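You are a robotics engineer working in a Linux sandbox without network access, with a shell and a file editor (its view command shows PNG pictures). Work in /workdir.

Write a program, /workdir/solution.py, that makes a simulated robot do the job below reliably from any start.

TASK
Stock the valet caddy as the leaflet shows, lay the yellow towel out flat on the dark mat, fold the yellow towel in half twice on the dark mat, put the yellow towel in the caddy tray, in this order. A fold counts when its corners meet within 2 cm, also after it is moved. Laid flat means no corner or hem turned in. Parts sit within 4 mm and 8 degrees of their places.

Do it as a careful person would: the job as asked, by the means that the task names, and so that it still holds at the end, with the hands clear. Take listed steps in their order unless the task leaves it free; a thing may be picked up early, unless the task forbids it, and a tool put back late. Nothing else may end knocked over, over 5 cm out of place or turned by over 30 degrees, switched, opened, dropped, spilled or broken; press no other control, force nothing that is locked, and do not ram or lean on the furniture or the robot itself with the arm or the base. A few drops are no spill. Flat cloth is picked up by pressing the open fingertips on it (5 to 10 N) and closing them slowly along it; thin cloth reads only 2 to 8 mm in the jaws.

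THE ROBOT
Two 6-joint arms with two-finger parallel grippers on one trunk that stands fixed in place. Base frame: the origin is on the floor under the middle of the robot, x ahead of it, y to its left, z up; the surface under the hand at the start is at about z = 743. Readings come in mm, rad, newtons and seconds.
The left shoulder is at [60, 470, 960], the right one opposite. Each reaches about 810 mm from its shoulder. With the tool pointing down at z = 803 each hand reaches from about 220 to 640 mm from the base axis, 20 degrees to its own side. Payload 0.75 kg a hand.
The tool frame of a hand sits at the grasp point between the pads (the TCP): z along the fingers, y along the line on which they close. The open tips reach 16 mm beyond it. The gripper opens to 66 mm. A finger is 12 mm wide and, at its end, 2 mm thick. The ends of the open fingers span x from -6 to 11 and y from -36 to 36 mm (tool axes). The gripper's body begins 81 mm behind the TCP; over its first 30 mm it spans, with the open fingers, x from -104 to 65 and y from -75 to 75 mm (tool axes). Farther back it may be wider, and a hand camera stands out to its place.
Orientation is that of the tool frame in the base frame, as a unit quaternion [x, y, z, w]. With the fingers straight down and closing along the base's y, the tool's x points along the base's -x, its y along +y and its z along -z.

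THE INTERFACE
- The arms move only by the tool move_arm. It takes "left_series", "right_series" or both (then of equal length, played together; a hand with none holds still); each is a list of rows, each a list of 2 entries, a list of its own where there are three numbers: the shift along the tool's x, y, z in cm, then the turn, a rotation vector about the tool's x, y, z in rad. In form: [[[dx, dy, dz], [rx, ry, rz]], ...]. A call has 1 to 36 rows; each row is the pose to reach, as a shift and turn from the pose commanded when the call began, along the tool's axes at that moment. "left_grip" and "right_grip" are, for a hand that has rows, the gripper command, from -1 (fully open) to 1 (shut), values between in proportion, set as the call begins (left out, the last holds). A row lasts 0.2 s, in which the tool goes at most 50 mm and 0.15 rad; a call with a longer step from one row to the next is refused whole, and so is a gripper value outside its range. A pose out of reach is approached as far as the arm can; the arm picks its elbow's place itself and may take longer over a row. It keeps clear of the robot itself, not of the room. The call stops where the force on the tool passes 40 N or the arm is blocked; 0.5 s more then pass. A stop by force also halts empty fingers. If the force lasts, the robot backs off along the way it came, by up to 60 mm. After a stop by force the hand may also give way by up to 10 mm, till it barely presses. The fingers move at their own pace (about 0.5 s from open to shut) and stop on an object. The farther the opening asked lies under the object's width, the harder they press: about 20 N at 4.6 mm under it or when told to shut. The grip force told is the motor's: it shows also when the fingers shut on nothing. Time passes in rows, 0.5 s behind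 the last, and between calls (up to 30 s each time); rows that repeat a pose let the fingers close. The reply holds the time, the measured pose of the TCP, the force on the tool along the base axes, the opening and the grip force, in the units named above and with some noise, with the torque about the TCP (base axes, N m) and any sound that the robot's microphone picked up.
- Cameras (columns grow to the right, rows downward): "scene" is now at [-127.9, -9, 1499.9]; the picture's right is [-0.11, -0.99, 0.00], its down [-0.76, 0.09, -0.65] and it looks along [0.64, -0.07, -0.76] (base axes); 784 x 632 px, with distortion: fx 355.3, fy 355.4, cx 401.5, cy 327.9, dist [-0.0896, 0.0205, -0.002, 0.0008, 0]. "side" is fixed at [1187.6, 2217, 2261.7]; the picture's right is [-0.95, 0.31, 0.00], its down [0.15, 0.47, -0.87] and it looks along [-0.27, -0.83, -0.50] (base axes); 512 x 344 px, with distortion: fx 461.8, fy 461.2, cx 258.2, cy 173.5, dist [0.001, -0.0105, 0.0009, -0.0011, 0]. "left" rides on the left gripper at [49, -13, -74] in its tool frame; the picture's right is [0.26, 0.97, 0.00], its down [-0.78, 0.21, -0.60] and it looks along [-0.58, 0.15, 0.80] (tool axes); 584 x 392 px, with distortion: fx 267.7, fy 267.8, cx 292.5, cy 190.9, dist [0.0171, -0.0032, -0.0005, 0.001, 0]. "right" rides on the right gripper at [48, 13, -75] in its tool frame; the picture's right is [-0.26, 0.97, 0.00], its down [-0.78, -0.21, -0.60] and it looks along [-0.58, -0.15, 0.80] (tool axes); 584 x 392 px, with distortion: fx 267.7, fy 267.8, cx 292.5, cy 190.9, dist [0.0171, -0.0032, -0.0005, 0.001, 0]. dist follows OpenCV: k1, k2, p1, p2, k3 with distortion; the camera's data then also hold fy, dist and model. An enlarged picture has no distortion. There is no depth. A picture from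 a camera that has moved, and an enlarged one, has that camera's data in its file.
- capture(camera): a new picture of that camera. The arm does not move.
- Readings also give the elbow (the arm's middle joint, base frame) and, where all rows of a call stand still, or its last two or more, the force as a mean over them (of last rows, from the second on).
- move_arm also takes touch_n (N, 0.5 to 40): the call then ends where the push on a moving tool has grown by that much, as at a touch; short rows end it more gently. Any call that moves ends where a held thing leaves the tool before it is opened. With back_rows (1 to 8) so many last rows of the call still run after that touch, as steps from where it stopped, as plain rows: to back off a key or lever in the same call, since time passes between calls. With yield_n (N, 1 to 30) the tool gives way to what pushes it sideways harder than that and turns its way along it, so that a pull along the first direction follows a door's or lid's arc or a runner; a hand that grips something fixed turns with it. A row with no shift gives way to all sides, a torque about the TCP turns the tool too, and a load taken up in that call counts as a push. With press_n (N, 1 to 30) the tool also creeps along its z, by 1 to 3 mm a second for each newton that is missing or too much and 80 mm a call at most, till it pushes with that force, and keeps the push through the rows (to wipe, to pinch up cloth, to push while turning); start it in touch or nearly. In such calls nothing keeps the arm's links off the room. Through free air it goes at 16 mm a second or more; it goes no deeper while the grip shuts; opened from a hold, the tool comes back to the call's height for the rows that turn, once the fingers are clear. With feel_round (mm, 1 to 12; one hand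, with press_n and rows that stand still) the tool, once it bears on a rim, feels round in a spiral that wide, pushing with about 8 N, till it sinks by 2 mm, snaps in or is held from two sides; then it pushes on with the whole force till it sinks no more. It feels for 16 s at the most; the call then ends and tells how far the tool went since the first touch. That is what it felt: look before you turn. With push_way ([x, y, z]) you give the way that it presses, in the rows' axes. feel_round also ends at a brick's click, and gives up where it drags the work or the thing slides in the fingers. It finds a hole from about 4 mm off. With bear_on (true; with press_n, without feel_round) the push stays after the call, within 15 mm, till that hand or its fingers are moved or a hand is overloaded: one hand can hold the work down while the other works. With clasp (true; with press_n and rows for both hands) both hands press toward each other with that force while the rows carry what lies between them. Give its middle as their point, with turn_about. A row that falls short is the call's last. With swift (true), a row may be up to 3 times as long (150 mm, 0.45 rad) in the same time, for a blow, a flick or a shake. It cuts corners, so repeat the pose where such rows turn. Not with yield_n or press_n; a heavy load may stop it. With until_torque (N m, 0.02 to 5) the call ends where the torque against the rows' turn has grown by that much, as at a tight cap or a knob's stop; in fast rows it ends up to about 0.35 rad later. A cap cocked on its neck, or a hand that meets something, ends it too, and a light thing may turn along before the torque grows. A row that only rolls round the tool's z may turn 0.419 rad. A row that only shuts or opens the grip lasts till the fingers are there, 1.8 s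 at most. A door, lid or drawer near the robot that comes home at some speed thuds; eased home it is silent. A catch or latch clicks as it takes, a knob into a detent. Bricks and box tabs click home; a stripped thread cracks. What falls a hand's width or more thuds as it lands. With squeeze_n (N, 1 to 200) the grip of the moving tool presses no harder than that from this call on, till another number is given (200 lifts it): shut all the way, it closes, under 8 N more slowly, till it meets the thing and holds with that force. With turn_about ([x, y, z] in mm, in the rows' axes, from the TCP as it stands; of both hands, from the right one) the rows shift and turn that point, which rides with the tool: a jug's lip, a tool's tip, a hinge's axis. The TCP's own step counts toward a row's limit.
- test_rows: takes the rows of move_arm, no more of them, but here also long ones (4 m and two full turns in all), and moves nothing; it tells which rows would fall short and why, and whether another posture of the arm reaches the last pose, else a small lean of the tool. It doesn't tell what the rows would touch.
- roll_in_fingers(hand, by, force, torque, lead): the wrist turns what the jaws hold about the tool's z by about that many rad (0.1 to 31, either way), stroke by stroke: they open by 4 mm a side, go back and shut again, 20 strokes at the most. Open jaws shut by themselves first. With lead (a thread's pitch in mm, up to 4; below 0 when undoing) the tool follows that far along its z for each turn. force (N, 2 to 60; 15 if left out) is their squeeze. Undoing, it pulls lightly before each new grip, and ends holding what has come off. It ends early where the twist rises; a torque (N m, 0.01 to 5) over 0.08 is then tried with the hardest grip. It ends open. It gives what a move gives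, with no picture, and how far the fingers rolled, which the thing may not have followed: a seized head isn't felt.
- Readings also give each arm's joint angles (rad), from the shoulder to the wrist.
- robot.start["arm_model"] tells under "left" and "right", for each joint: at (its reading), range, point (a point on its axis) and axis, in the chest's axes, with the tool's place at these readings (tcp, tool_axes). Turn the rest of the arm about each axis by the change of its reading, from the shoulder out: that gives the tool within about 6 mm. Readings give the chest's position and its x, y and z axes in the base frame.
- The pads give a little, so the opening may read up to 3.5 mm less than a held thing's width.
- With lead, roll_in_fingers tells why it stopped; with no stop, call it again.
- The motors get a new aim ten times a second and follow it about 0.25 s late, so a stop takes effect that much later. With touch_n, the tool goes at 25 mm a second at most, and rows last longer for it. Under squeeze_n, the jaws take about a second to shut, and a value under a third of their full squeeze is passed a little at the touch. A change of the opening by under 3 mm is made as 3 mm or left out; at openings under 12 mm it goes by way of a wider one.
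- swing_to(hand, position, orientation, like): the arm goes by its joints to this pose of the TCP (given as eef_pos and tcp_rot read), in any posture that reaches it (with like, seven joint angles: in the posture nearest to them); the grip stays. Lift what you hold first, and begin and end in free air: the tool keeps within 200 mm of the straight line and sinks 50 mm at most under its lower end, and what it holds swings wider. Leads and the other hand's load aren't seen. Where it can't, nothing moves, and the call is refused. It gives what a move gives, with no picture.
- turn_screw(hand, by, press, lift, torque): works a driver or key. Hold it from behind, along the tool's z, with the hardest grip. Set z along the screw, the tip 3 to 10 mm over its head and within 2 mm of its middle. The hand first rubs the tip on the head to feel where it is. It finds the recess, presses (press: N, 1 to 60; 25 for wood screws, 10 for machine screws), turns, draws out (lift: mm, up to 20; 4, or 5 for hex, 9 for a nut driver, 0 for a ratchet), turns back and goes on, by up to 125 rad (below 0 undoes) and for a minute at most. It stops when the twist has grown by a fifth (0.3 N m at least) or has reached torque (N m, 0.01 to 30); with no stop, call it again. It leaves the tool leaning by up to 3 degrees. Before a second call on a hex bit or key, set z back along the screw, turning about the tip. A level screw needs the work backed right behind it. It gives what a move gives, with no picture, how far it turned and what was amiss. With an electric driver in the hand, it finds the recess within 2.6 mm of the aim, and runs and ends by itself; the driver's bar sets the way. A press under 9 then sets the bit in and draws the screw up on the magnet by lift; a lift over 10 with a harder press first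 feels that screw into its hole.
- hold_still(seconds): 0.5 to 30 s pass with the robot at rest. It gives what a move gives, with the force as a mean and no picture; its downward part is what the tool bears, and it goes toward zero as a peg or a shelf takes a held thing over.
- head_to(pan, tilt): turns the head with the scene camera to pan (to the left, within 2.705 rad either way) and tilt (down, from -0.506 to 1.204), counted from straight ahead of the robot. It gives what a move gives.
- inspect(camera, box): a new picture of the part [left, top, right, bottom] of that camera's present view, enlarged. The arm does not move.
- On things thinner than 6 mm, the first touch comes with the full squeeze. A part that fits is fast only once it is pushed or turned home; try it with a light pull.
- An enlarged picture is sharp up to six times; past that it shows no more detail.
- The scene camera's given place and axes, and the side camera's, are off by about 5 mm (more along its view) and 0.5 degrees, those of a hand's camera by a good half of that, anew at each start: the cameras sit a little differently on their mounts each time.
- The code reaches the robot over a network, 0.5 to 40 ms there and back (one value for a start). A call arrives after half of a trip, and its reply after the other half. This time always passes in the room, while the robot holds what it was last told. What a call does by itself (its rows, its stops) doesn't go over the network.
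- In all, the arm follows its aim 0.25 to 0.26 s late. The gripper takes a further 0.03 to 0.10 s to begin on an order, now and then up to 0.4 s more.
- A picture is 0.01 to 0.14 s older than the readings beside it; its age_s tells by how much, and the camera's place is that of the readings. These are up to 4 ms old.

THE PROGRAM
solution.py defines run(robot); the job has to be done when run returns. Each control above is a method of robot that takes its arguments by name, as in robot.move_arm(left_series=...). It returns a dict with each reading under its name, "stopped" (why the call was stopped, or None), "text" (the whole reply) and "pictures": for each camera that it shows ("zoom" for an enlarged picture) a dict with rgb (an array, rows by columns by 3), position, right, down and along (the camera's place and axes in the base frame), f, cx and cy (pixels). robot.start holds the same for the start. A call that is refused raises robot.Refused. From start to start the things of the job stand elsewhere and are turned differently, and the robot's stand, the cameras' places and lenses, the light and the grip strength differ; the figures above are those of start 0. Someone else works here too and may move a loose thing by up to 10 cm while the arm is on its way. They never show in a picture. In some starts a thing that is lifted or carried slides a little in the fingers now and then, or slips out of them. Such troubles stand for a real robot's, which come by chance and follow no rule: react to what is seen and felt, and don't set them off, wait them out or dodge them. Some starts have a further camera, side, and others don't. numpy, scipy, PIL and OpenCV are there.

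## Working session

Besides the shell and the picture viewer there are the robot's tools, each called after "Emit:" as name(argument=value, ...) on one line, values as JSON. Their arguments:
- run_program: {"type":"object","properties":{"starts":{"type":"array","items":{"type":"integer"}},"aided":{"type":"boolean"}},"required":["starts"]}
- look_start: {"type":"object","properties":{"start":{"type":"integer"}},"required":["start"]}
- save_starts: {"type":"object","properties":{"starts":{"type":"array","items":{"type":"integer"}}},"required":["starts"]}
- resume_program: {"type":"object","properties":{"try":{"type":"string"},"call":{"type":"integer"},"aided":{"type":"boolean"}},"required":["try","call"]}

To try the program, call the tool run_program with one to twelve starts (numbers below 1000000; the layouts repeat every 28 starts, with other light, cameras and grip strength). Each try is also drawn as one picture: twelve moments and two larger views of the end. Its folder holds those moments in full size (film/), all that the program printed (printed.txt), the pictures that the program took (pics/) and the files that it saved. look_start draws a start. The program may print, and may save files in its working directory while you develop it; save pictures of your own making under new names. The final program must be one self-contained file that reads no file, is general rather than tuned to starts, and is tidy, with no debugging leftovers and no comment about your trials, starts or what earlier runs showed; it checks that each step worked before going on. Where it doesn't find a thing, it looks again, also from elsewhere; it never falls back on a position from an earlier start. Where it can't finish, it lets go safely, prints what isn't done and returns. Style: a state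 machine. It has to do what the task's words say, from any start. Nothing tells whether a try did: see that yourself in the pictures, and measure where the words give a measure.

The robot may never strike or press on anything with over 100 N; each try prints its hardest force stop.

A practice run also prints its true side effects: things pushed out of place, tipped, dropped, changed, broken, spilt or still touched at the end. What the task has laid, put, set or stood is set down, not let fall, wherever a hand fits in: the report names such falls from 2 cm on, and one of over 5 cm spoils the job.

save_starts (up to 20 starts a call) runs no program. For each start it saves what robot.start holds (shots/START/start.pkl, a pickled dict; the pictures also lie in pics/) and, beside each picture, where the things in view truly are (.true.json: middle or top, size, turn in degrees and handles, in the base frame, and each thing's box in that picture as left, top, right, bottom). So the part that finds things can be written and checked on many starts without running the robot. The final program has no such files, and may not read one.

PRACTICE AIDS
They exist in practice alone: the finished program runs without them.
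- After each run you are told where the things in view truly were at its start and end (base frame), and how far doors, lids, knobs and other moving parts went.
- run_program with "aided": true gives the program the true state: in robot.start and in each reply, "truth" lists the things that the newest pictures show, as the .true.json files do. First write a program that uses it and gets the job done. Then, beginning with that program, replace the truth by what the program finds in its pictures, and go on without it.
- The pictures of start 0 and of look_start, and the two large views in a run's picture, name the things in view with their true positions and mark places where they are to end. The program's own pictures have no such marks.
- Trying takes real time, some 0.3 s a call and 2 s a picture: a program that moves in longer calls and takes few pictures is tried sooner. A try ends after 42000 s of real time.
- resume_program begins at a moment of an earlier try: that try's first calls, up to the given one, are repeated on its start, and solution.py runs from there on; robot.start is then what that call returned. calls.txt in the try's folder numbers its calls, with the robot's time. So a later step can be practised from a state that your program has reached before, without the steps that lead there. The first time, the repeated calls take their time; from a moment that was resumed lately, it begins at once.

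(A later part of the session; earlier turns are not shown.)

```bash
cd /workdir; python3 dev/tl.py 048
```

```text
===== 103 [435.5,-14.9]
361:FIND_TOWEL open 0.29 top 801 z[741,757,761,741] M0.39 [-86.2,-102.3,-182.2,-166.1] rag 45.39 area 0.29 368:DRAW_OUT 381:DOUBLE 411:TAKE_SECOND 424:OPEN_OUT 
447:FIND_TOWEL open 0.96 top 756 z[749,744,744,742] M0.07 [-24.8,0.8,1.3,-5] rag 6.44 area 1 453:SPREAD VARIANT spread [-1,-0] TROUBLE a move ended early: a hand fell short 
494:FIND_TOWEL open 0.82 top 764 z[744,747,744,744] M-0.06 [-49.7,-0.7,-64,-5.5] rag 17.08 area 0.86 504:SPREAD VARIANT spread [1,-0] 
543:FIND_TOWEL open 0.96 top 759 z[758,744,744,744] M0.03 [-30.6,0.5,-0.3,1] rag 14.57 area 0.99 553:SPREAD VARIANT spread [1,-0] TROUBLE the fingers did not catch the towel 
563:FIND_TOWEL open 0.96 top 759 z[758,744,744,744] M0.05 [-31,0.6,0.9,2.2] rag 14.64 area 1 570:SPREAD VARIANT spread [1,-0] 
610:FIND_TOWEL open 0.99 top 758 z[758,744,744,745] M0.01 [-0,-5.4,-9.7,0.7] rag 13.27 area 1.02
===== 104 [494.7,-107.6]
356:FIND_TOWEL open 0.24 top 805 z[742,750,778,741] M-0.65 [-118.4,-121.5,-148.1,-160.1] rag 42.98 area 0.26 361:DRAW_OUT TROUBLE the fingers did not catch the towel 
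370:FIND_TOWEL open 0.28 top 796 z[742,742,782,742] M-0.40 [-101.3,-123.8,-101.4,-154.5] rag 48.52 area 0.29 375:DRAW_OUT 388:DOUBLE 419:TAKE_SECOND 432:OPEN_OUT 
452:FIND_TOWEL open 0.94 top 756 z[741,746,741,741] M0.05 [-35.5,-3.5,-12.5,-4.7] rag 6.92 area 0.96 458:SPREAD VARIANT spread [-0,1] TROUBLE the hands would meet 
470:FIND_TOWEL open 0.94 top 762 z[741,746,741,741] M0.07 [-13.5,-19.2,-14,-3.1] rag 11.11 area 0.96 480:SPREAD VARIANT spread [0,1] TROUBLE the hands would meet 
492:FIND_TOWEL open 0.91 top 777 z[741,746,743,741] M0.10 [-10.7,-39.2,-14.3,0] rag 23.66 area 0.92 504:SPREAD VARIANT spread [0,1] TROUBLE the hands would meet 
516:FIND_TOWEL open 0.90 top 764 z[741,746,741,740] M0.13 [-7.7,-47.7,-13.1,0.1] rag 13.01 area 0.92 530:SPREAD VARIANT spread [-1,-0] TROUBLE a move ended early: a hand fell short 
572:FIND_TOWEL open 0.87 top 763 z[741,744,741,741] M-0.06 [-50.2,-3,-36.3,-1.3] rag 24.19 area 0.90 578:DRAW_OUT 591:DOUBLE 621:TAKE_SECOND 634:OPEN_OUT 
654:FIND_TOWEL open 0.92 top 759 z[741,755,744,741] M0.09 [-31.4,-2.6,-21.1,-7.1] rag 19.98 area 0.95 660:SPREAD VARIANT spread [-1,-0] TROUBLE a move ended early: a hand fell short 
702:FIND_TOWEL open 0.86 top 759 z[741,750,744,741] M-0.06 [-60.3,-3.4,-31.3,-2.4] rag 13.34 area 0.89 708:SPREAD VARIANT spread [1,-0]
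===== 106 [387.0,43.7]
367:FIND_TOWEL open 0.23 top 794 z[742,754,775,742] M-0.40 [-200.2,-155.1,-60.3,-184.9] rag 33.21 area 0.23 374:DRAW_OUT 387:DOUBLE TROUBLE the towel is not held by a corner 
393:FIND_TOWEL open 0.37 top 786 z[744,746,772,741] M-0.25 [-71.5,104.4,-103.3,-243] rag 45.70 area 0.39 399:SPREAD VARIANT spread [1,-0] 
439:FIND_TOWEL open 0.49 top 776 z[752,744,775,748] M-0.77 [9.6,1568.3,1992.9,29.1] rag 1931.16 area 0.51 449:SPREAD VARIANT spread [-1,1] TROUBLE the hands would meet 
462:FIND_TOWEL open 0.49 top 782 z[752,745,775,747] M-0.78 [4.4,1236.9,800.5,45.2] rag 1173.81 area 0.52 468:SPREAD VARIANT spread [-1,1] TROUBLE the hands would meet 
481:FIND_TOWEL open 0.49 top 781 z[752,746,775,747] M-0.76 [15.2,774.8,348.8,26.2] rag 700.68 area 0.51 487:SPREAD VARIANT spread [-1,1] TROUBLE the hands would meet 
500:FIND_TOWEL open 0.48 top 781 z[752,747,774,747] M-0.76 [17.2,347,-78.1,33.3] rag 277.51 area 0.51 506:DRAW_OUT 520:DOUBLE 553:TAKE_SECOND 568:OPEN_OUT 
590:FIND_TOWEL open 0.76 top 770 z[744,744,748,762] M-0.03 [-67.8,-45.2,-8.2,-44.7] rag 45.75 area 0.79 598:SPREAD VARIANT spread [0,1] TROUBLE the hands would meet 
610:FIND_TOWEL open 0.77 top 769 z[744,744,749,760] M-0.05 [-50.7,-53.2,-6.4,-39.4] rag 25.42 area 0.81 618:SPREAD VARIANT spread [0,1] TROUBLE the hands would meet 
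631:FIND_TOWEL open 0.76 top 769 z[744,744,749,758] M-0.05 [-47.9,-66,-8.8,-35.1] rag 22.97 area 0.79 639:SPREAD VARIANT spread [0,1] TROUBLE the hands would meet 
651:FIND_TOWEL open 0.72 top 769 z[744,744,750,756] M-0.05 [-47.8,-91,-5.9,-28.6] rag 23.57 area 0.76 659:SPREAD VARIANT spread [0,1] TROUBLE the hands would meet 
672:FIND_TOWEL open 0.70 top 774 z[744,744,752,758] M-0.05 [-47.4,-113.5,1.3,-29] rag 23.16 area 0.73
===== 109 [435.1,43.4]
355:FIND_TOWEL open 0.29 top 789 z[741,741,753,741] M-0.58 [-75,-181.4,-109.6,-161.1] rag 35.94 area 0.30 358:DRAW_OUT 371:DOUBLE 405:TAKE_SECOND TROUBLE no second corner of the towel stands out 
411:FIND_TOWEL open 0.61 top 766 z[745,751,744,741] M-0.71 [102.5,42.2,25.4,-252.2] rag 52.58 area 0.63 417:SPREAD VARIANT spread [1,-1] 
457:FIND_TOWEL open 0.91 top 760 z[744,752,745,744] M-0.08 [-18.2,-12.3,-39.2,-0.5] rag 20.22 area 0.95 465:SPREAD VARIANT spread [-1,0] TROUBLE a move ended early: a hand fell short 
508:FIND_TOWEL open 0.90 top 763 z[744,744,744,744] M-0.03 [-47.2,0.2,-20.2,0.3] rag 11.89 area 0.94 516:SPREAD VARIANT spread [1,-0] 
556:FIND_TOWEL open 0.94 top 761 z[745,761,744,744] M-0.03 [-14.8,-2.3,-21.4,1.7] rag 12.92 area 0.99 564:SPREAD VARIANT spread [-1,0] TROUBLE a move ended early: a hand fell short 
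609:FIND_TOWEL open 0.87 top 765 z[744,747,744,744] M-0.01 [-49.5,-0.4,-39.4,2.1] rag 14.12 area 0.91
===== 112 [482.8,-109.3]
363:FIND_TOWEL open 0.25 top 803 z[741,741,757,741] M-0.59 [-131.6,-178.3,-98.9,-183.9] rag 38.09 area 0.25 370:DRAW_OUT 384:DOUBLE TROUBLE the towel is not where it was laid 
390:FIND_TOWEL open 0.25 top 790 z[741,743,744,741] M-0.27 [-169.7,-53.6,-208.4,-140.2] rag 56.74 area 0.25 394:DRAW_OUT 407:DOUBLE TROUBLE the towel is not where it was laid 
413:FIND_TOWEL open 0.29 top 789 z[745,741,741,741] M-0.35 [-199.4,-65.7,-133.7,-16.5] rag 52.72 area 0.30 417:DRAW_OUT 430:DOUBLE TROUBLE the towel is not where it was laid 
436:FIND_TOWEL open 0.32 top 781 z[758,741,741,742] M-0.29 [-98.9,116.9,-130.3,-209] rag 63.36 area 0.32 442:DRAW_OUT 455:DOUBLE 486:TAKE_SECOND 502:OPEN_OUT 
523:FIND_TOWEL open 0.72 top 772 z[746,744,746,760] M0.27 [-75.6,-66.5,-0.1,-42.8] rag 33.25 area 0.75 531:DRAW_OUT 544:DOUBLE 578:TAKE_SECOND 593:OPEN_OUT 
614:FIND_TOWEL open 0.67 top 765 z[755,748,750,743] M0.03 [-76.6,-55.3,-10,-86.2] rag 42.30 area 0.70
===== 113 [432.6,-54.0]
347:FIND_TOWEL open 0.24 top 809 z[741,749,774,743] M0.48 [-64.5,-89.4,-234.5,-162.6] rag 52.58 area 0.25 354:DRAW_OUT 367:DOUBLE 397:TAKE_SECOND 412:OPEN_OUT 
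433:FIND_TOWEL open 0.86 top 770 z[744,744,741,756] M0.06 [-19.8,-77.7,7.3,2.7] rag 33.94 area 0.90 439:SPREAD VARIANT spread [-0,1] TROUBLE the hands would meet 
451:FIND_TOWEL open 0.89 top 774 z[744,744,741,774] M0.08 [-10.8,-60.9,-3,5.1] rag 12.70 area 0.92 461:SPREAD VARIANT spread [-1,-0] TROUBLE a move ended early: a hand fell short 
505:FIND_TOWEL open 0.87 top 762 z[744,744,744,744] M-0 [-40.3,-2.6,-39.9,-4] rag 17.42 area 0.91 513:SPREAD VARIANT spread [1,-0] 
555:FIND_TOWEL open 0.97 top 751 z[744,744,744,744] M-0.02 [-4.2,-2.2,-11.7,-2.3] rag 11.12 area 1.01 
563:FOLD_ONCE FOLD hung [286,419,307,312,421,282] 263.59 [29.7,-26.6] [31.7,28.7] [2.30,2.30] FOLD rough [20,311,308,313,310,14] M0.01 [0.7,6.3,-2,-3.6] rag 15.47 area 0.53 M0.01 [0.9,-3.6,0.84,-1.6] rag 11.30 area 0.53 FOLD1 [11,310,304,315,309,14] 
651:FOLD_AGAIN TROUBLE the fingers did not catch the towel's hem 
688:FIND_TOWEL open 0.49 top 760 z[746,744,749,746] M0.03 [-154.9,-17.1,-157.3,6] rag 10.95 area 0.52 697:SPREAD VARIANT spread [1,0] 
739:FIND_TOWEL open 0.85 top 768 z[744,744,744,752] M-0.05 [-41.5,-7.9,-60.2,2] rag 30.46 area 0.89 745:SPREAD VARIANT spread [-1,0] TROUBLE a move ended early: a hand fell short
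===== 115 [388.8,-10.4]
756:FIND_TOWEL open 0.28 top 800 z[741,774,769,742] M0.69 [-68.3,-195.8,-125.2,-138.3] rag 29.91 area 0.30 763:DRAW_OUT 776:DOUBLE 808:TAKE_SECOND 824:OPEN_OUT 
846:FIND_TOWEL open 0.72 top 777 z[744,749,745,777] M-0.02 [-43.2,-49.4,-29.7,-76] rag 26.49 area 0.76 858:SPREAD VARIANT spread [0,1] TROUBLE the hands would meet 
871:FIND_TOWEL open 0.72 top 777 z[744,749,745,777] M-0.04 [-39.8,-55.3,-31.3,-70.8] rag 26.71 area 0.76 879:DRAW_OUT 894:DOUBLE 922:TAKE_SECOND 935:OPEN_OUT 
961:FIND_TOWEL open 0.95 top 767 z[744,741,751,746] M-0.12 [-27.3,0.8,4.6,-4.6] rag 13.20 area 0.99 974:SPREAD VARIANT spread [0,1] 
1014:FIND_TOWEL open 0.93 top 764 z[746,741,750,744] M0.12 [-10.8,-2.9,-30.2,-7.1] rag 22.61 area 0.98 1024:SPREAD VARIANT spread [-0,1]
===== 116 [433.2,-112.6]
350:FIND_TOWEL open 0.31 top 801 z[742,762,769,741] M0.16 [-102.6,-142.9,-140.8,-136] rag 38.83 area 0.32 355:DRAW_OUT 368:DOUBLE 399:TAKE_SECOND 412:OPEN_OUT 
431:FIND_TOWEL open 0.98 top 759 z[750,744,746,742] M0.04 [-24,-2.8,6.5,-6.6] rag 14.27 area 1.01 437:SPREAD VARIANT spread [-0,1] TROUBLE the hands would meet 
450:FIND_TOWEL open 0.95 top 760 z[750,744,744,741] M0.07 [-21.7,-20.6,4.6,-1.3] rag 12.83 area 0.98 462:SPREAD VARIANT spread [-0,1] TROUBLE the hands would meet 
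474:FIND_TOWEL open 0.91 top 768 z[750,744,744,743] M0.14 [-12.4,-45.8,4.6,3.2] rag 18.20 area 0.94 488:SPREAD VARIANT spread [0,1] TROUBLE the hands would meet 
500:FIND_TOWEL open 0.86 top 781 z[750,744,744,742] M0.16 [-8.8,-83.2,9,15.9] rag 28.92 area 0.89 512:SPREAD VARIANT spread [0,1] TROUBLE the hands would meet 
524:FIND_TOWEL open 0.86 top 780 z[750,744,748,742] M0.19 [12.9,-77.8,-14.1,16.4] rag 29.64 area 0.88 534:DRAW_OUT 548:DOUBLE 579:TAKE_SECOND 592:OPEN_OUT 
613:FIND_TOWEL open 0.87 top 765 z[751,752,745,746] M0.14 [-63.8,0.9,-22.7,-6.2] rag 17.50 area 0.90 622:SPREAD VARIANT spread [-0,1] TROUBLE the hands would meet 
634:FIND_TOWEL open 0.87 top 772 z[751,752,745,744] M0.20 [-38,-20.8,-27.9,-1.8] rag 24.04 area 0.91 646:SPREAD VARIANT spread [-1,-0] TROUBLE a move ended early: a hand fell short 
688:FIND_TOWEL open 0.89 top 763 z[742,750,745,744] M-0.04 [-42.9,-2.2,-36.4,-7.7] rag 28.20 area 0.91 698:SPREAD VARIANT spread [1,-0] 
739:FIND_TOWEL open 0.94 top 757 z[744,754,757,744] M-0 [-24.8,2.3,-9.7,1.2] rag 11.79 area 1 747:SPREAD VARIANT spread [0,-1] TROUBLE a move ended early: a hand fell short 
761:FIND_TOWEL TROUBLE the hands would meet 
761:FIND_TOWEL TROUBLE the hands would meet 
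761:FIND_TOWEL TROUBLE the hands would meet 
761:FIND_TOWEL TROUBLE the hands would meet 
761:FIND_TOWEL TROUBLE the hands would meet 
761:FIND_TOWEL TROUBLE the hands would meet 
761:FIND_TOWEL TROUBLE the hands would meet 
761:FIND_TOWEL TROUBLE the hands would meet 
761:FIND_TOWEL TROUBLE the hands would meet 
761:FIND_TOWEL TROUBLE the hands would meet 
761:FIND_TOWEL TROUBLE the hands would meet 
761:FIND_TOWEL TROUBLE the hands would meet 
761:FIND_TOWEL TROUBLE the hands would meet 
761:FIND_TOWEL TROUBLE the hands would meet
===== 118 [435.6,42.0]
365:FIND_TOWEL open 0.27 top 814 z[743,750,771,741] M-0.16 [-86.8,-222.7,-93.4,-138.5] rag 43.47 area 0.28 370:DRAW_OUT 383:DOUBLE 418:TAKE_SECOND 431:OPEN_OUT 
454:FIND_TOWEL open 0.95 top 756 z[751,747,744,745] M0.01 [4.7,4.4,-37.7,-5.5] rag 10.09 area 0.99 464:SPREAD VARIANT spread [-1,0] TROUBLE a move ended early: a hand fell short 
509:FIND_TOWEL open 0.90 top 765 z[751,746,744,744] M0.03 [-20.1,1.2,-43.9,2.1] rag 16.95 area 0.95 517:SPREAD VARIANT spread [1,0] 
557:FIND_TOWEL open 0.98 top 757 z[750,757,744,745] M-0.05 [6.8,-13.2,-11.1,4.1] rag 16.01 area 1.03 567:SPREAD VARIANT spread [-1,0] TROUBLE a move ended early: a hand fell short 
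611:FIND_TOWEL open 0.87 top 763 z[744,744,744,745] M0.02 [-47,0.7,-32.9,1.5] rag 6.57 area 0.92 619:SPREAD VARIANT spread [1,0] 
659:FIND_TOWEL open 0.88 top 762 z[756,758,744,744] M-0.03 [-62.4,1.2,-8.3,3.3] rag 26.89 area 0.93
===== 121 [431.2,36.8]
358:FIND_TOWEL open 0.24 top 805 z[741,741,770,743] M0.33 [-74.4,-132.6,-196.6,-134.7] rag 37.95 area 0.26 365:DRAW_OUT 378:DOUBLE 410:TAKE_SECOND 423:OPEN_OUT 
447:FIND_TOWEL open 0.67 top 773 z[750,744,746,756] M-0.43 [24.2,41.4,-221.3,-11.1] rag 50.29 area 0.71 457:SPREAD VARIANT spread [1,0] 
496:FIND_TOWEL open 0.82 top 767 z[750,744,751,745] M-0.10 [21.6,-4.7,-104.9,9.6] rag 32.32 area 0.86 506:SPREAD VARIANT spread [1,0] 
548:FIND_TOWEL open 0.97 top 755 z[751,744,745,745] M0.01 [-2.1,-2.1,-14.2,-2.5] rag 9.61 area 1.02 
554:FOLD_ONCE FOLD hung [311,419,313,285,432,295] 265.55 [29.8,-26.2] [29.2,25.8] [9.10,2.40] FOLD rough [316,310,17,16,305,298] M0.01 [-1,-5.9,1.8,-1.3] rag 10.85 area 0.52 M0.01 [-1.6,-7.2,5.5,-1.3] rag 10.21 area 0.53 FOLD1 [316,314,23,9,301,298] 
647:FOLD_AGAIN TROUBLE the fingers did not catch the towel's hem 
684:FIND_TOWEL open 0.49 top 771 z[744,757,757,750] M-0 [-159.8,-14.7,-151.8,-0.1] rag 14.15 area 0.52 695:SPREAD VARIANT spread [1,0] 
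738:FIND_TOWEL open 0.90 top 761 z[751,744,748,744] M0.07 [-54.5,2.2,-4.1,-3.1] rag 14.08 area 0.94 750:SPREAD VARIANT spread [-0,1]
===== 124 [435.1,-58.4]
358:FIND_TOWEL open 0.30 top 789 z[742,760,778,741] M0.59 [-116.8,-122.6,-145.3,-100.5] rag 53.10 area 0.31 365:DRAW_OUT 378:DOUBLE 409:TAKE_SECOND 422:OPEN_OUT 
443:FIND_TOWEL open 0.96 top 755 z[745,747,746,743] M0.07 [-25.7,-1.4,3.1,-3.1] rag 6.72 area 1 451:SPREAD VARIANT spread [-1,-0] TROUBLE a move ended early: a hand fell short 
495:FIND_TOWEL open 0.85 top 769 z[744,748,745,744] M0.02 [-63.8,2.4,-38.3,-3.5] rag 29.31 area 0.89 503:SPREAD VARIANT spread [1,0] 
544:FIND_TOWEL open 0.99 top 756 z[755,756,744,744] M-0.05 [-0.24,1.03,-2.31,0.37] rag 8.52 area 1.04 
550:FOLD_ONCE FOLD hung [309,433,280,311,414,300] 276.51 [29.7,-25.9] [29.5,27.8] [2.20,1.80] FOLD rough [312,302,23,18,306,296] M-0.03 [-0.5,-5.3,-0.3,8.1] rag 7.24 area 0.53 M-0.03 [-0.8,-5.5,0.2,8.9] rag 6 area 0.53 FOLD1 [313,301,16,17,311,299] 
639:FOLD_AGAIN TROUBLE the right hand does not reach the towel 
640:FIND_TOWEL open 0.50 top 766 z[744,744,752,750] M-0.03 [-157.8,-4.9,-157.1,7.3] rag 5.73 area 0.53 651:SPREAD VARIANT spread [1,-0] 
693:FIND_TOWEL open 0.92 top 767 z[752,752,744,746] M0.02 [-46.2,3.4,-10.2,1.9] rag 11.21 area 0.96 703:SPREAD VARIANT spread [-1,-0] TROUBLE a move ended early: a hand fell short 
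747:FIND_TOWEL open 0.85 top 763 z[744,744,744,744] M0.05 [-62.3,1.6,-34.4,-0.7] rag 22.13 area 0.89 755:SPREAD VARIANT spread [1,0]
```

```bash
cd /workdir; wc -l src/*.py; cat src/90_towel_job.py
```

```text
    32 src/00_head.py
   179 src/10_geometry.py
   333 src/20_arm.py
   140 src/30_calibration.py
   293 src/40_kit.py
   238 src/50_handling.py
   244 src/60_towel.py
   220 src/70_cloth.py
   226 src/80_stock.py
   415 src/90_towel_job.py
  2320 total
EASY_REACH = np.array([428.0, 0.0])         # both hands reach the near and far hem of a towel that lies here
OPENING_SPOT = np.array([428.0, 55.0])      # and here also its right hem


@dataclass
class Hold:
    """How a hand is to take a hem."""
    corner: int
    yaw: float
    tilt: float = 0.0
    inset: float = HEM_INSET    # from the corner along the hem
    layers: int = 1             # so many it has to feel


class Job(Stocking):
    """The further states, which spread, fold and stow the towel."""

    def __init__(self, robot):
        super().__init__(robot)
        self.towel = None       # its outline as last seen
        self.left_at = None     # where it was last put down
        self.shunned = None     # a point at which it has no corner to be taken
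        self.last_way = STILL   # the way in which it was last drawn out flat
        self.turns = {}         # for each hand that holds a corner, the yaw at which to lay it
        self.spreads = 0        # how often it has been spread since it was opened out

    @property
    def own_arm(self):
        """The arm on whose side the mat lies."""
        return self.rig.left if self.mat.origin[1] > 15 else self.rig.right

    def free_near(self, spot, size=SIDE):
        """The point nearest to a spot at which a hand fits between a square of cloth and the stocked caddy."""
        return np.array([spot[0], max([spot[1]] + [foot[1] + size / 2 + 118 for _, foot in self.standing()])])

    def on_mat_near(self, spot, size=SIDE):
        """The like, for a square that is to lie wholly on the mat."""
        play = MAT_HALF - size / 2 - [9, 22]
        return np.clip(self.free_near(spot, size), self.mat.origin - play, self.mat.origin + play)

    @property
    def mat_is_far(self):
        """Whether one hand does not get down to the far hem of a towel on the mat."""
        return length(self.on_mat_near(EASY_REACH) - EASY_REACH) > 55

    def on_mat(self, outline):
        return bool(np.all(np.abs(self.mat.local(outline.border)) < MAT_HALF + FRINGE))

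    def seek_towel(self):
        spots = [self.left_at] * (self.left_at is not None) + list(self.mat.world([[100, 370], [0, 0], [0, -400]]))
        for spot in spots:
            self.towel = scan(self.rig, self.rig.arms, spot, 430 if self.towel else 330)
            if len(self.towel.border):
                self.left_at = self.towel.middle
                return self.towel
        raise Trouble("the towel is not to be seen")

    def find_towel(self):
        """Looks at the towel and decides what it needs next."""
        for arm in self.rig.arms:
            arm.obstacles = self.standing()
        outline = self.seek_towel()
        towel('scan')  # dev
        if (outline.is_flat() and self.on_mat(outline) and abs(outline.box()[0].yaw) < 0.3
                and outline.quad()[:, 0].min() > DECK_X + 76):
            return State.FOLD_ONCE
        return State.SPREAD if self.spreads < 4 and self.best_hem() else State.DRAW_OUT

    def corner_pinch(self, arm, corner, inward, along, turn, laid_yaw):
        """The place at which to pinch near a corner, so that the hand has about the laid yaw
        once it has made a turn."""
        middle = beside_corner(corner, inward, along)
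        return pinch_place(arm, middle, inward, self.level_at(middle) + 1.5, laid_yaw - turn)

    def draw_out(self):
        """Hangs the towel from its best corner and draws it out along the bench."""
        rig, (left, right) = self.rig, self.rig.arms
        inner, scale = (self.towel.middle, 40) if self.shunned is None else (self.shunned, 8)
        for corner in sorted(self.towel.corners(), key=lambda corner: corner.flaw - length(corner.point - inner) / scale):
            along, inward = sorted(corner.ways, key=lambda way: way @ across(corner.inward))
            turn = wrap(-math.pi / 4 - bearing(inward))
            place = self.corner_pinch(left, corner.point, inward, along, turn, -0.7 * math.pi)
            if place:
                break
        else:
            return self.fetch()
        trace('corner', corner.point, corner.flaw, corner.parts, corner.runs, place.yaw, turn)  # dev
        rig.rest(right)
        self.shunned = place.tip[:2]
        if not pinch(rig, left, place):
            raise Trouble("the fingers did not catch the towel")
        drop = math.sqrt(2) * SIDE - 40
        start = np.array([max(self.mat.origin[0] - 120, 325), max(self.mat.origin[1] - 170, -160)])
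        yaw = min(place.yaw + turn + 2 * math.pi * np.arange(-1, 2), key=lambda yaw: abs(yaw + 0.7))
        self.left_at, self.shunned, self.spreads = np.array([start[0], 180.0]), None, 0
        lead(rig, {left: [at(place.tip[:2] + 50 * corner.inward, MAT_Z + drop + 25)]}, speed=160)
        lead(rig, {left: [at(start, MAT_Z + drop + 25)]}, {left: yaw}, pause=4)
        lead(rig, {left: [[start[0], y, MAT_Z + z] for y, z in ((start[1] + 100, drop - 40), (290, 50), (350, 25))]})
        towel('kite')  # dev
        return State.DOUBLE

    def fetch(self):
        """Brings a towel that the left hand does not reach to the middle."""
        arm, middle = self.rig.right, self.towel.middle
        self.rig.rest(self.rig.left)
        places = [pinch_place(arm, middle, across(heading(yaw)), CLOTH_Z + 8, yaw)
                  for yaw in arm.azimuth(middle) + np.arange(-2.4, 2.5, 0.4)]
        if not pinch(self.rig, arm, max(filter(None, places), default=None,
                                        key=lambda place: clearance(place, PINCH_OPENING, self.standing()))):
            raise Trouble("the fingers did not catch the towel")
        self.lay_down([arm])
        return State.FIND_TOWEL

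    def double(self):
        """Takes the towel's trailing corner with the other hand and lays the towel down
        doubled, so that a corner next to the first one stands out on top."""
        rig, (left, right) = self.rig, self.rig.arms
        held = left.place.tip[:2]
        outline = glance(rig, right, held - 1.15 * SIDE * LEFTWARD)
        tip = outline.border[length(outline.border - held).argmax()]
        near = outline.border[length(outline.border - tip) < 80]
        inward = unit(unit(near - tip).sum(0))
        trace('tip', tip, length(tip - held), inward, [(c.point, c.flaw, c.runs) for c in outline.corners()[:1]])  # dev
        if length(tip - held) < 1.05 * SIDE:
            raise Trouble("the towel is not held by a corner")
        for middle, way in ((tip + 56 * inward - 13 * across(inward), inward), (tip + 35 * inward, across(inward))):
            if pinch(rig, right, pinch_place(right, middle, way, self.level_at(middle) + 1.5, 0.3)):
                break
        else:
            raise Trouble("the fingers did not catch the towel")
        drop, width = 0.72 * SIDE, span(rig) - 2
        end = np.array([DECK_X + drop + 125, max(self.mat.origin[1] + 55, -90)])
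        track = laying(end, AHEAD, drop, 70.0, 24.0)
        lifted = at(between_hands(rig) - 50 * LEFTWARD, track[0, 2])
        self.left_at = end - 80 * AHEAD
        lead(rig, abreast(rig, [lifted, track[0] + [45, 10, 0]], width),
             {right: right.place.yaw + wrap(math.pi / 2 - bearing(inward))})
        width = stretch(rig, 365.0)
        lead(rig, abreast(rig, track[:1], width), pause=3)
        towel('hang1')  # dev
        lead(rig, abreast(rig, track[1:], width), speed=110)
        unpinch(rig, {right: -LEFTWARD})
        towel('triangle')  # dev
        return State.TAKE_SECOND

    def take_second(self):
        """Takes the corner next to the one that the left hand holds."""
        rig, (left, right) = self.rig, self.rig.arms
        held = left.place.tip[:2]
        outline = glance(rig, right, held - [0.65 * SIDE, 0.65 * SIDE])
        corners = [corner for corner in outline.corners() if 0.72 < length(corner.point - held) / SIDE < 1.06]
        trace('second', [(c.point, c.flaw, c.runs, length(c.point - held)) for c in corners[:2]])  # dev
        if not corners or corners[0].flaw > 8:
            raise Trouble("no second corner of the towel stands out")
        corner = corners[0]
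        along, inward = sorted(corner.ways, key=lambda way: -way @ (held - corner.point))
        turn = -bearing(inward)
        place, laid_yaw = self.corner_pinch(right, corner.point, inward, along, turn, math.pi / 2), left.place.yaw + math.pi / 4
        if length(corner.point - held) < 270:
            lead(rig, {left: [left.place.tip + 10 * UP]}, tilts={left: 0.5}, speed=10)
        if not pinch(rig, right, place):
            raise Trouble("the fingers did not catch the towel")
        self.turns = {left: laid_yaw, right: place.yaw + turn}
        return State.OPEN_OUT

    def lay_out(self, middle, way):
        """Draws the towel, which hangs from two pinches, out flat along a way."""
        rig = self.rig
        track = laying(middle + (SIDE / 2 - 88) * way, way, SIDE - 60, 35.0, 38.0)
        track[:, 0] = track[:, 0].clip(DECK_X + 35, 655)
        self.left_at, self.shunned, self.last_way = middle, None, way
        width = stretch(rig, SIDE - HEM_INSET)
        lead(rig, abreast(rig, track[:1], width), pause=4)
        lead(rig, abreast(rig, track[1:], width), speed=110)
        towel('laid2'); trace('span', span(rig), width, 'middle', middle)  # dev
        unpinch(rig, {arm: way + 0.2 * arm.side * LEFTWARD for arm in rig.arms}, 55 * way)

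    def open_out(self):
        """Lifts the towel by the two corners and lays it out."""
        rig, middle, top = self.rig, self.free_near(OPENING_SPOT), MAT_Z + SIDE - 25
        width, way = min(span(rig), SIDE - 2 * HEM_INSET - 20), unit((rig.left.place.tip - rig.right.place.tip)[:2])
        lead(rig, abreast(rig, [at(between_hands(rig) + 60 * AHEAD, top)], width, way))
        lead(rig, abreast(rig, [at(middle, top)], width), self.turns)
        self.lay_out(middle, -AHEAD)
        return State.FIND_TOWEL

    def best_hem(self):
        """For the best hem that both hands reach, their places at it, the way from it inward and
        the way in which to lay it out; None if no hem will do."""
        options = []
        for flaw, corners, inward in self.towel.hems():
            way = AHEAD if inward[0] < -0.7 else -AHEAD
            arms, turn = self.rig.arms[::-int(way[0])], wrap(bearing(-way) - bearing(inward))
            trace('hem', flaw, inward)  # dev
            if flaw > 9 or self.shunned is not None and length(np.mean(corners, 0) - self.shunned) < 80:
                continue
            places = {arm: self.corner_pinch(arm, corner, inward, unit(other - corner), turn, -arm.side * math.pi / 2)
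                      for arm, corner, other in zip(arms, corners, corners[::-1])}
            if all(places.values()):
                flaw += 1.5 * (inward @ self.last_way < -0.7) + 4 * (way[0] > 0 and self.mat_is_far)
                options.append((flaw, (places, inward, way)))
        return min(options, key=lambda option: option[0])[1] if options else None

    def spread(self):
        """Lifts the towel by its best hem and lays it out anew."""
        rig, (places, inward, way) = self.rig, self.best_hem()
        self.spreads += 1
        trace('VARIANT spread', np.round(inward))  # dev
        for arm in rig.arms:
            rig.rest(arm)
        for arm, place in places.items():
            if not pinch(rig, arm, place):
                raise Trouble("the fingers did not catch the towel")
        middle = self.free_near(OPENING_SPOT) if way[0] > 0 and self.mat_is_far else self.on_mat_near(EASY_REACH)
        hoist(rig, inward, at([EASY_REACH[0], middle[1]], MAT_Z + SIDE - 25), wrap(bearing(-way) - bearing(inward)))
        self.lay_out(middle, way)
        return State.FIND_TOWEL

    def take_hem(self, holds, layers):
        """Scoops a hem up near its corners. Returns the way from it into the towel, and how far
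        each hand holds it from its corner, along that way and to the left of it."""
        rig, offsets = self.rig, {}
        corners, inward = self.towel.hem(*(hold.corner for hold in holds.values()))
        for arm in rig.arms:
            rig.rest(arm)
        for (arm, hold), corner, other in zip(holds.items(), corners, corners[::-1]):
            held = corner + (FRINGE + HEM_GRASP) * inward + hold.inset * unit(other - corner)
            for deeper in (0.0, 0.5, 1.0):
                place = scoop_place(arm, held, inward, self.level_at(held), layers + deeper, hold.yaw, hold.tilt)
                offsets[arm] = Frame(corner, bearing(inward)).local(scoop(rig, arm, place, inward))
                if has_cloth(arm, hold.layers):
                    break
                let_lie(rig, {arm: -inward})
            else:
                raise Trouble("the fingers did not catch the towel's hem")
        return inward, offsets

    def smooth_corner(self, arm, number, level):
        """Strokes a corner of the towel's outline flat."""
        corners = self.towel.quad()
        outward = unit(sum(unit(corners[number] - corners[number - step]) for step in (1, 3)))
        self.rig.rest(self.rig.other(arm))
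        smooth(self.rig, arm, corners[number], outward, level)
        with suppress(Trouble): view = peer(self.rig, arm, corners[number], outward, 0.6); refresh_truth(); keep('peer', view, p=corners[number], outward=outward)  # dev

    def fold(self, holds, layers, y):
        """Lifts the towel by a hem, lays its lower half down away from the robot, and comes
        back to lay the held hem on the other one."""
        rig, drop = self.rig, SIDE - HEM_GRASP
        hem = np.array([max(DECK_X + 140, self.mat.origin[0] - MAT_HALF[0] + 28), y])
        inward, offsets = self.take_hem(holds, layers)
        tilts, width = {arm: hold.tilt for arm, hold in holds.items()}, span(rig) - 1
        track = laying(hem + (drop + 26 + 13 * layers) * AHEAD, AHEAD, drop, 70.0, 0.0)[:5]
        track[4] = at(hem + (SIDE / 2 + 4 + 13 * layers) * AHEAD, MAT_Z + drop - SIDE / 2)
        self.left_at = hem + SIDE / 4 * AHEAD
        hoist(rig, inward, track[0] + [20 * layers, 0, 0], -bearing(inward), tilts)
        lead(rig, abreast(rig, track[:1], width), tilts=tilts, speed=60, pause=3)
        trace('FOLD hung', fold_dist(towel('hangf')), span(rig), *offsets.values(), [arm.width for arm in holds]); snap('p_hangf', track[0] - 140 * UP, (60, 190, 160))  # dev
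        lead(rig, abreast(rig, track[1:], width), tilts=tilts, speed=90, pause=3)
        towel('drawn'); snap('p_drawn', at(self.left_at, 790.), (120, 190, 50))  # dev
        goals = {arm: corner + offsets[arm] + [2 + 2 * layers, 0] for arm, corner in self.lower_corners(hem, offsets, tilts).items()}
        excess = max(length(goals[rig.left] - goals[rig.right]) - width, 0.0)
        for arm in rig.arms:
            share = 0.5 if layers == 1 else float(tilts[arm] == 0)
            goals[arm] = goals[arm] - share * excess * arm.side * LEFTWARD
        heights = {arm: MAT_Z + 5 + 2 * layers * LAYER + 8 * math.sin(tilt) for arm, tilt in tilts.items()}
        lead(rig, {arm: [at(goal + 14 * AHEAD, heights[arm] + 14), at(goal, heights[arm] + 4)] for arm, goal in goals.items()},
             tilts=tilts, speed=70, pause=2)
        for _ in range(2):
            rig.go({arm: arm.place.with_tip(at(goal, heights[arm])) for arm, goal in goals.items()}, speed=30, pause=2)
            trace('  placed', *[arm.place.tip - at(goal, heights[arm]) for arm, goal in goals.items()])  # dev
        towel('placed'); trace('tips', *[arm.place.tip for arm in holds], *[arm.place.lean for arm in holds], [arm.width for arm in holds], excess)  # dev
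        let_lie(rig, {arm: -AHEAD for arm in holds})
        rig.go({arm: arm.within_reach(arm.place.at_height(HOVER_Z).shifted(at(60 * arm.side * LEFTWARD, 0.0))) for arm in holds})
        rig.rest(self.own_arm)
        self.seek_towel()
        trace('FOLD rough', fold_dist(towel('rough')))  # dev

    def lower_corners(self, hem, offsets, tilts):
        """For each hand the corner on its side of the hem that has been laid near a point.
        A tilted hand does not see its corner, so the other one leans back to see it."""
        rig, corners = self.rig, {}
        for arm in sorted(rig.arms, key=tilts.get):
            eye = rig.other(arm) if tilts[arm] else arm
            here, guess = eye.place, np.array([hem[0], arm.place.tip[1] - offsets[arm][1]])
            for lean in (-0.45, -0.7) if tilts[arm] else (0.0, -0.2, 0.2):
                if lean:
                    leant = replace(here, lean=here.lean + lean * heading(here.yaw))
                    rig.go({eye: eye.within_reach(leant.with_tip(here.tip))}, pause=3)
                view = rig.look(eye)
                corners[arm] = Outline([view], guess, 200).corner_near(guess, [AHEAD, -arm.side * LEFTWARD])
                keep('lower', view, guess=guess, side=arm.side); trace('  lower', arm.name, guess, corners[arm])  # dev
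                if corners[arm] is not None:
                    break
            else:
                raise Trouble("the towel's other hem is not to be seen")
        return corners

    def fold_once(self):
        """Lays the near hem on the far one."""
        left, right = self.rig.arms
        y = self.on_mat_near(EASY_REACH + 100 * self.own_arm.side * LEFTWARD)[1]
        self.fold({left: Hold(NEAR_LEFT, math.pi / 2), right: Hold(NEAR_RIGHT, -math.pi / 2)}, 1, y)
        sides, self.shunned, self.spreads = np.tile([HALF, WHOLE], 2), self.left_at + SIDE / 4 * AHEAD, 0
        if not self.towel.measures(sides, 30, 30, 40):
            raise Trouble("the first fold is not even")
        self.smooth_corner(left, NEAR_LEFT, MAT_Z + 2 * LAYER)
        self.smooth_corner(right, NEAR_RIGHT, MAT_Z + 2 * LAYER)
        self.seek_towel().measures(sides, 25, 25, 25)
        trace('FOLD1', fold_dist(towel('fold1')))  # dev
        if np.sort(fold_dist(towel('fold1')))[1] > 28: raise Trouble('truly bad')  # dev
        return State.FOLD_AGAIN

    @property
    def stack(self):
        """The corner of the folded towel at which its own four corners lie."""
        return NEAR_LEFT if self.own_arm is self.rig.left else NEAR_RIGHT

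    def fold_again(self):
        """Lays the end that both hands reach on the other one."""
        near, far = self.own_arm, self.rig.other(self.own_arm)
        numbers = (NEAR_RIGHT, FAR_RIGHT) if near is self.rig.left else (NEAR_LEFT, FAR_LEFT)
        y = self.on_mat_near(EASY_REACH, SIDE / 2 + 20)[1]
        holds = {near: Hold(numbers[0], 0.0, tilt=0.65, inset=24.0, layers=2), far: Hold(numbers[1], 0.0, inset=18.0)}
        self.fold(holds, 2, y)
        self.shunned = self.left_at + SIDE / 4 * np.array([1, -near.side])
        if not self.towel.measures(HALF, 35, 35, 40):
            raise Trouble("the second fold is not even")
        self.smooth_corner(near, self.stack, MAT_Z + 4 * LAYER)
        self.seek_towel().measures(HALF, 35, 35, 35)
        trace('FOLD2', fold_dist(towel('fold2')))  # dev
        if fold_dist(towel('fold2')).max() > 40: raise Trouble('truly bad')  # dev
        return State.STOW

    def tray_landing(self, place, held, inward, drop):
        """The yaw, the way and the last point with which the right hand lays the folded towel
        squarely into the tray, if it takes it at a place."""
        arm, options = self.rig.right, []
        packet = Frame(self.towel.quad().mean(0), self.towel.box()[0].yaw)
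        for quarters in range(-6, 7):
            laid = Frame(self.caddy.world(TRAY_MIDDLE), self.caddy.yaw + quarters * math.pi / 2)
            end, turn = laid.world(packet.local(held)), laid.yaw - packet.yaw
            way = -heading(bearing(inward) + turn)
            last = Place(at(end, TRAY_Z + TIP + 10), place.yaw + turn)
            if (way @ across(heading(self.caddy.yaw)) < 0 and arm.reaches(last, last.shifted(at(-drop * way, drop)))
                    and clearance(last, SCOOP_OPENING, self.standing()) > 0):
                options.append((abs(last.yaw - arm.azimuth(end)), last.yaw, way, end))
        if not options:
            raise Trouble("the tray is out of reach")
        return min(options, key=lambda option: option[0])[1:]

    def stow(self):
        """Takes the folded towel by its four corners and lays it into the tray."""
        rig, arm = self.rig, self.rig.right
        rig.rest(rig.left)
        self.locate_caddy()
        corner = self.towel.hem(self.stack, NEAR_LEFT + NEAR_RIGHT - self.stack)[0][0]
        inward = unit(self.towel.quad().mean(0) - corner)
        held = corner + (STACK_GRASP + 4) * inward
        place = scoop_place(arm, held, inward, MAT_Z, 4, arm.azimuth(held), grasp=STACK_GRASP)
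        kind = VARIANT(self) % 2; trace('VARIANT stow', kind); place = scoop_place(arm, held, inward, MAT_Z, 4 + 2 * kind, arm.azimuth(held), grasp=STACK_GRASP)  # dev
        if place is None:
            raise Trouble("the folded towel is out of reach")
        drop = math.sqrt(2) * SIDE / 2 - STACK_GRASP
        yaw, way, end = self.tray_landing(place, held, inward, drop)
        scoop(rig, arm, place, inward, STACK_GRASP)
        trace('FOLD held', fold_dist(towel('held3')), arm.width)  # dev
        track = laying(end, way, drop, 0.0, 14.0)
        high = HOLE_Z + BOTTLE.height + drop + 20
        self.left_at, self.shunned = self.caddy.world(TRAY_MIDDLE), end - drop * way
        lead(rig, {arm: [at(held + 25 * inward, MAT_Z + 0.5 * drop), at(held + 0.4 * drop * inward, MAT_Z + drop),
                         at(held + 0.4 * drop * inward, high)]}, speed=90)
        trace('FOLD hung', fold_dist(towel('hang4')), arm.width); snap('p_hang3', arm.place.tip - 100 * UP, (120, 150, 120))  # dev
        lead(rig, {arm: [at(track[0], high)]}, {arm: yaw}, speed=100)
        lead(rig, {arm: track[:1]}, pause=3)
        snap('p_over', at(self.caddy.world(TRAY_MIDDLE), 830.0), (120, 120, 100))  # dev
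        lead(rig, {arm: track[1:]}, speed=70)
        trace('FOLD in', fold_dist(towel('in')))  # dev
        let_lie(rig, {arm: 0.3 * way})
        return State.CHECK_TRAY

    def check_tray(self):
        rig = self.rig
        self.towel = scan(rig, [rig.right], self.left_at, 330)
        c = towel('tray'); trace('TRAY', self.caddy.local(c.mean(0)) - TRAY_MIDDLE, fold_dist(c)); closeup(rig, rig.right, c.mean(0), 'tray')  # dev
        if not self.towel.measures(HALF, 45, 35, 50):
            raise Trouble("the towel does not lie folded in the tray")
        self.smooth_corner(rig.right, length(self.towel.quad() - self.shunned).argmax(), TRAY_Z + 4 * LAYER)
        self.towel = scan(rig, [rig.right], self.left_at, 330)
        c = towel('tray2'); trace('TRAY2', self.caddy.local(c.mean(0)) - TRAY_MIDDLE, fold_dist(c))  # dev
        rig.rest(rig.right)
        if not self.towel.measures(HALF, 35, 35, 35):
            raise Trouble("the towel does not lie folded in the tray")
        return State.DONE

    def lay_down(self, holders):
        """Puts down the towel, however it hangs from the hands, where both reach it."""
        rig, drop = self.rig, SIDE if len(holders) == 2 else 1.3 * SIDE
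        for arm in set(rig.arms) - set(holders):
            rig.rest(arm)
        width = min(span(rig), SIDE - 2 * HEM_INSET) * (len(holders) - 1)
        track = np.array([at(EASY_REACH + [x, 0], MAT_Z + z) for x, z in ((170, drop + 30), (150, 0.8 * drop), (-110, 15))])
        self.left_at, self.shunned = EASY_REACH, track[-1, :2]
        lead(rig, {arm: [at(arm.place.tip, track[0, 2]), *abreast(rig, track, width)[arm]] for arm in holders})
        let_lie(rig, {arm: -AHEAD for arm in holders})

    def let_go(self):
        """Puts down whatever the hands hold."""
        super().let_go()
        holders = [arm for arm in self.rig.arms if has_cloth(arm)]
        if any(arm.place.tip[2] > MAT_Z + 45 for arm in holders):
            self.lay_down(holders)
        elif holders:
            self.shunned = holders[0].place.tip[:2]
            let_lie(self.rig, {arm: STILL for arm in holders})
```

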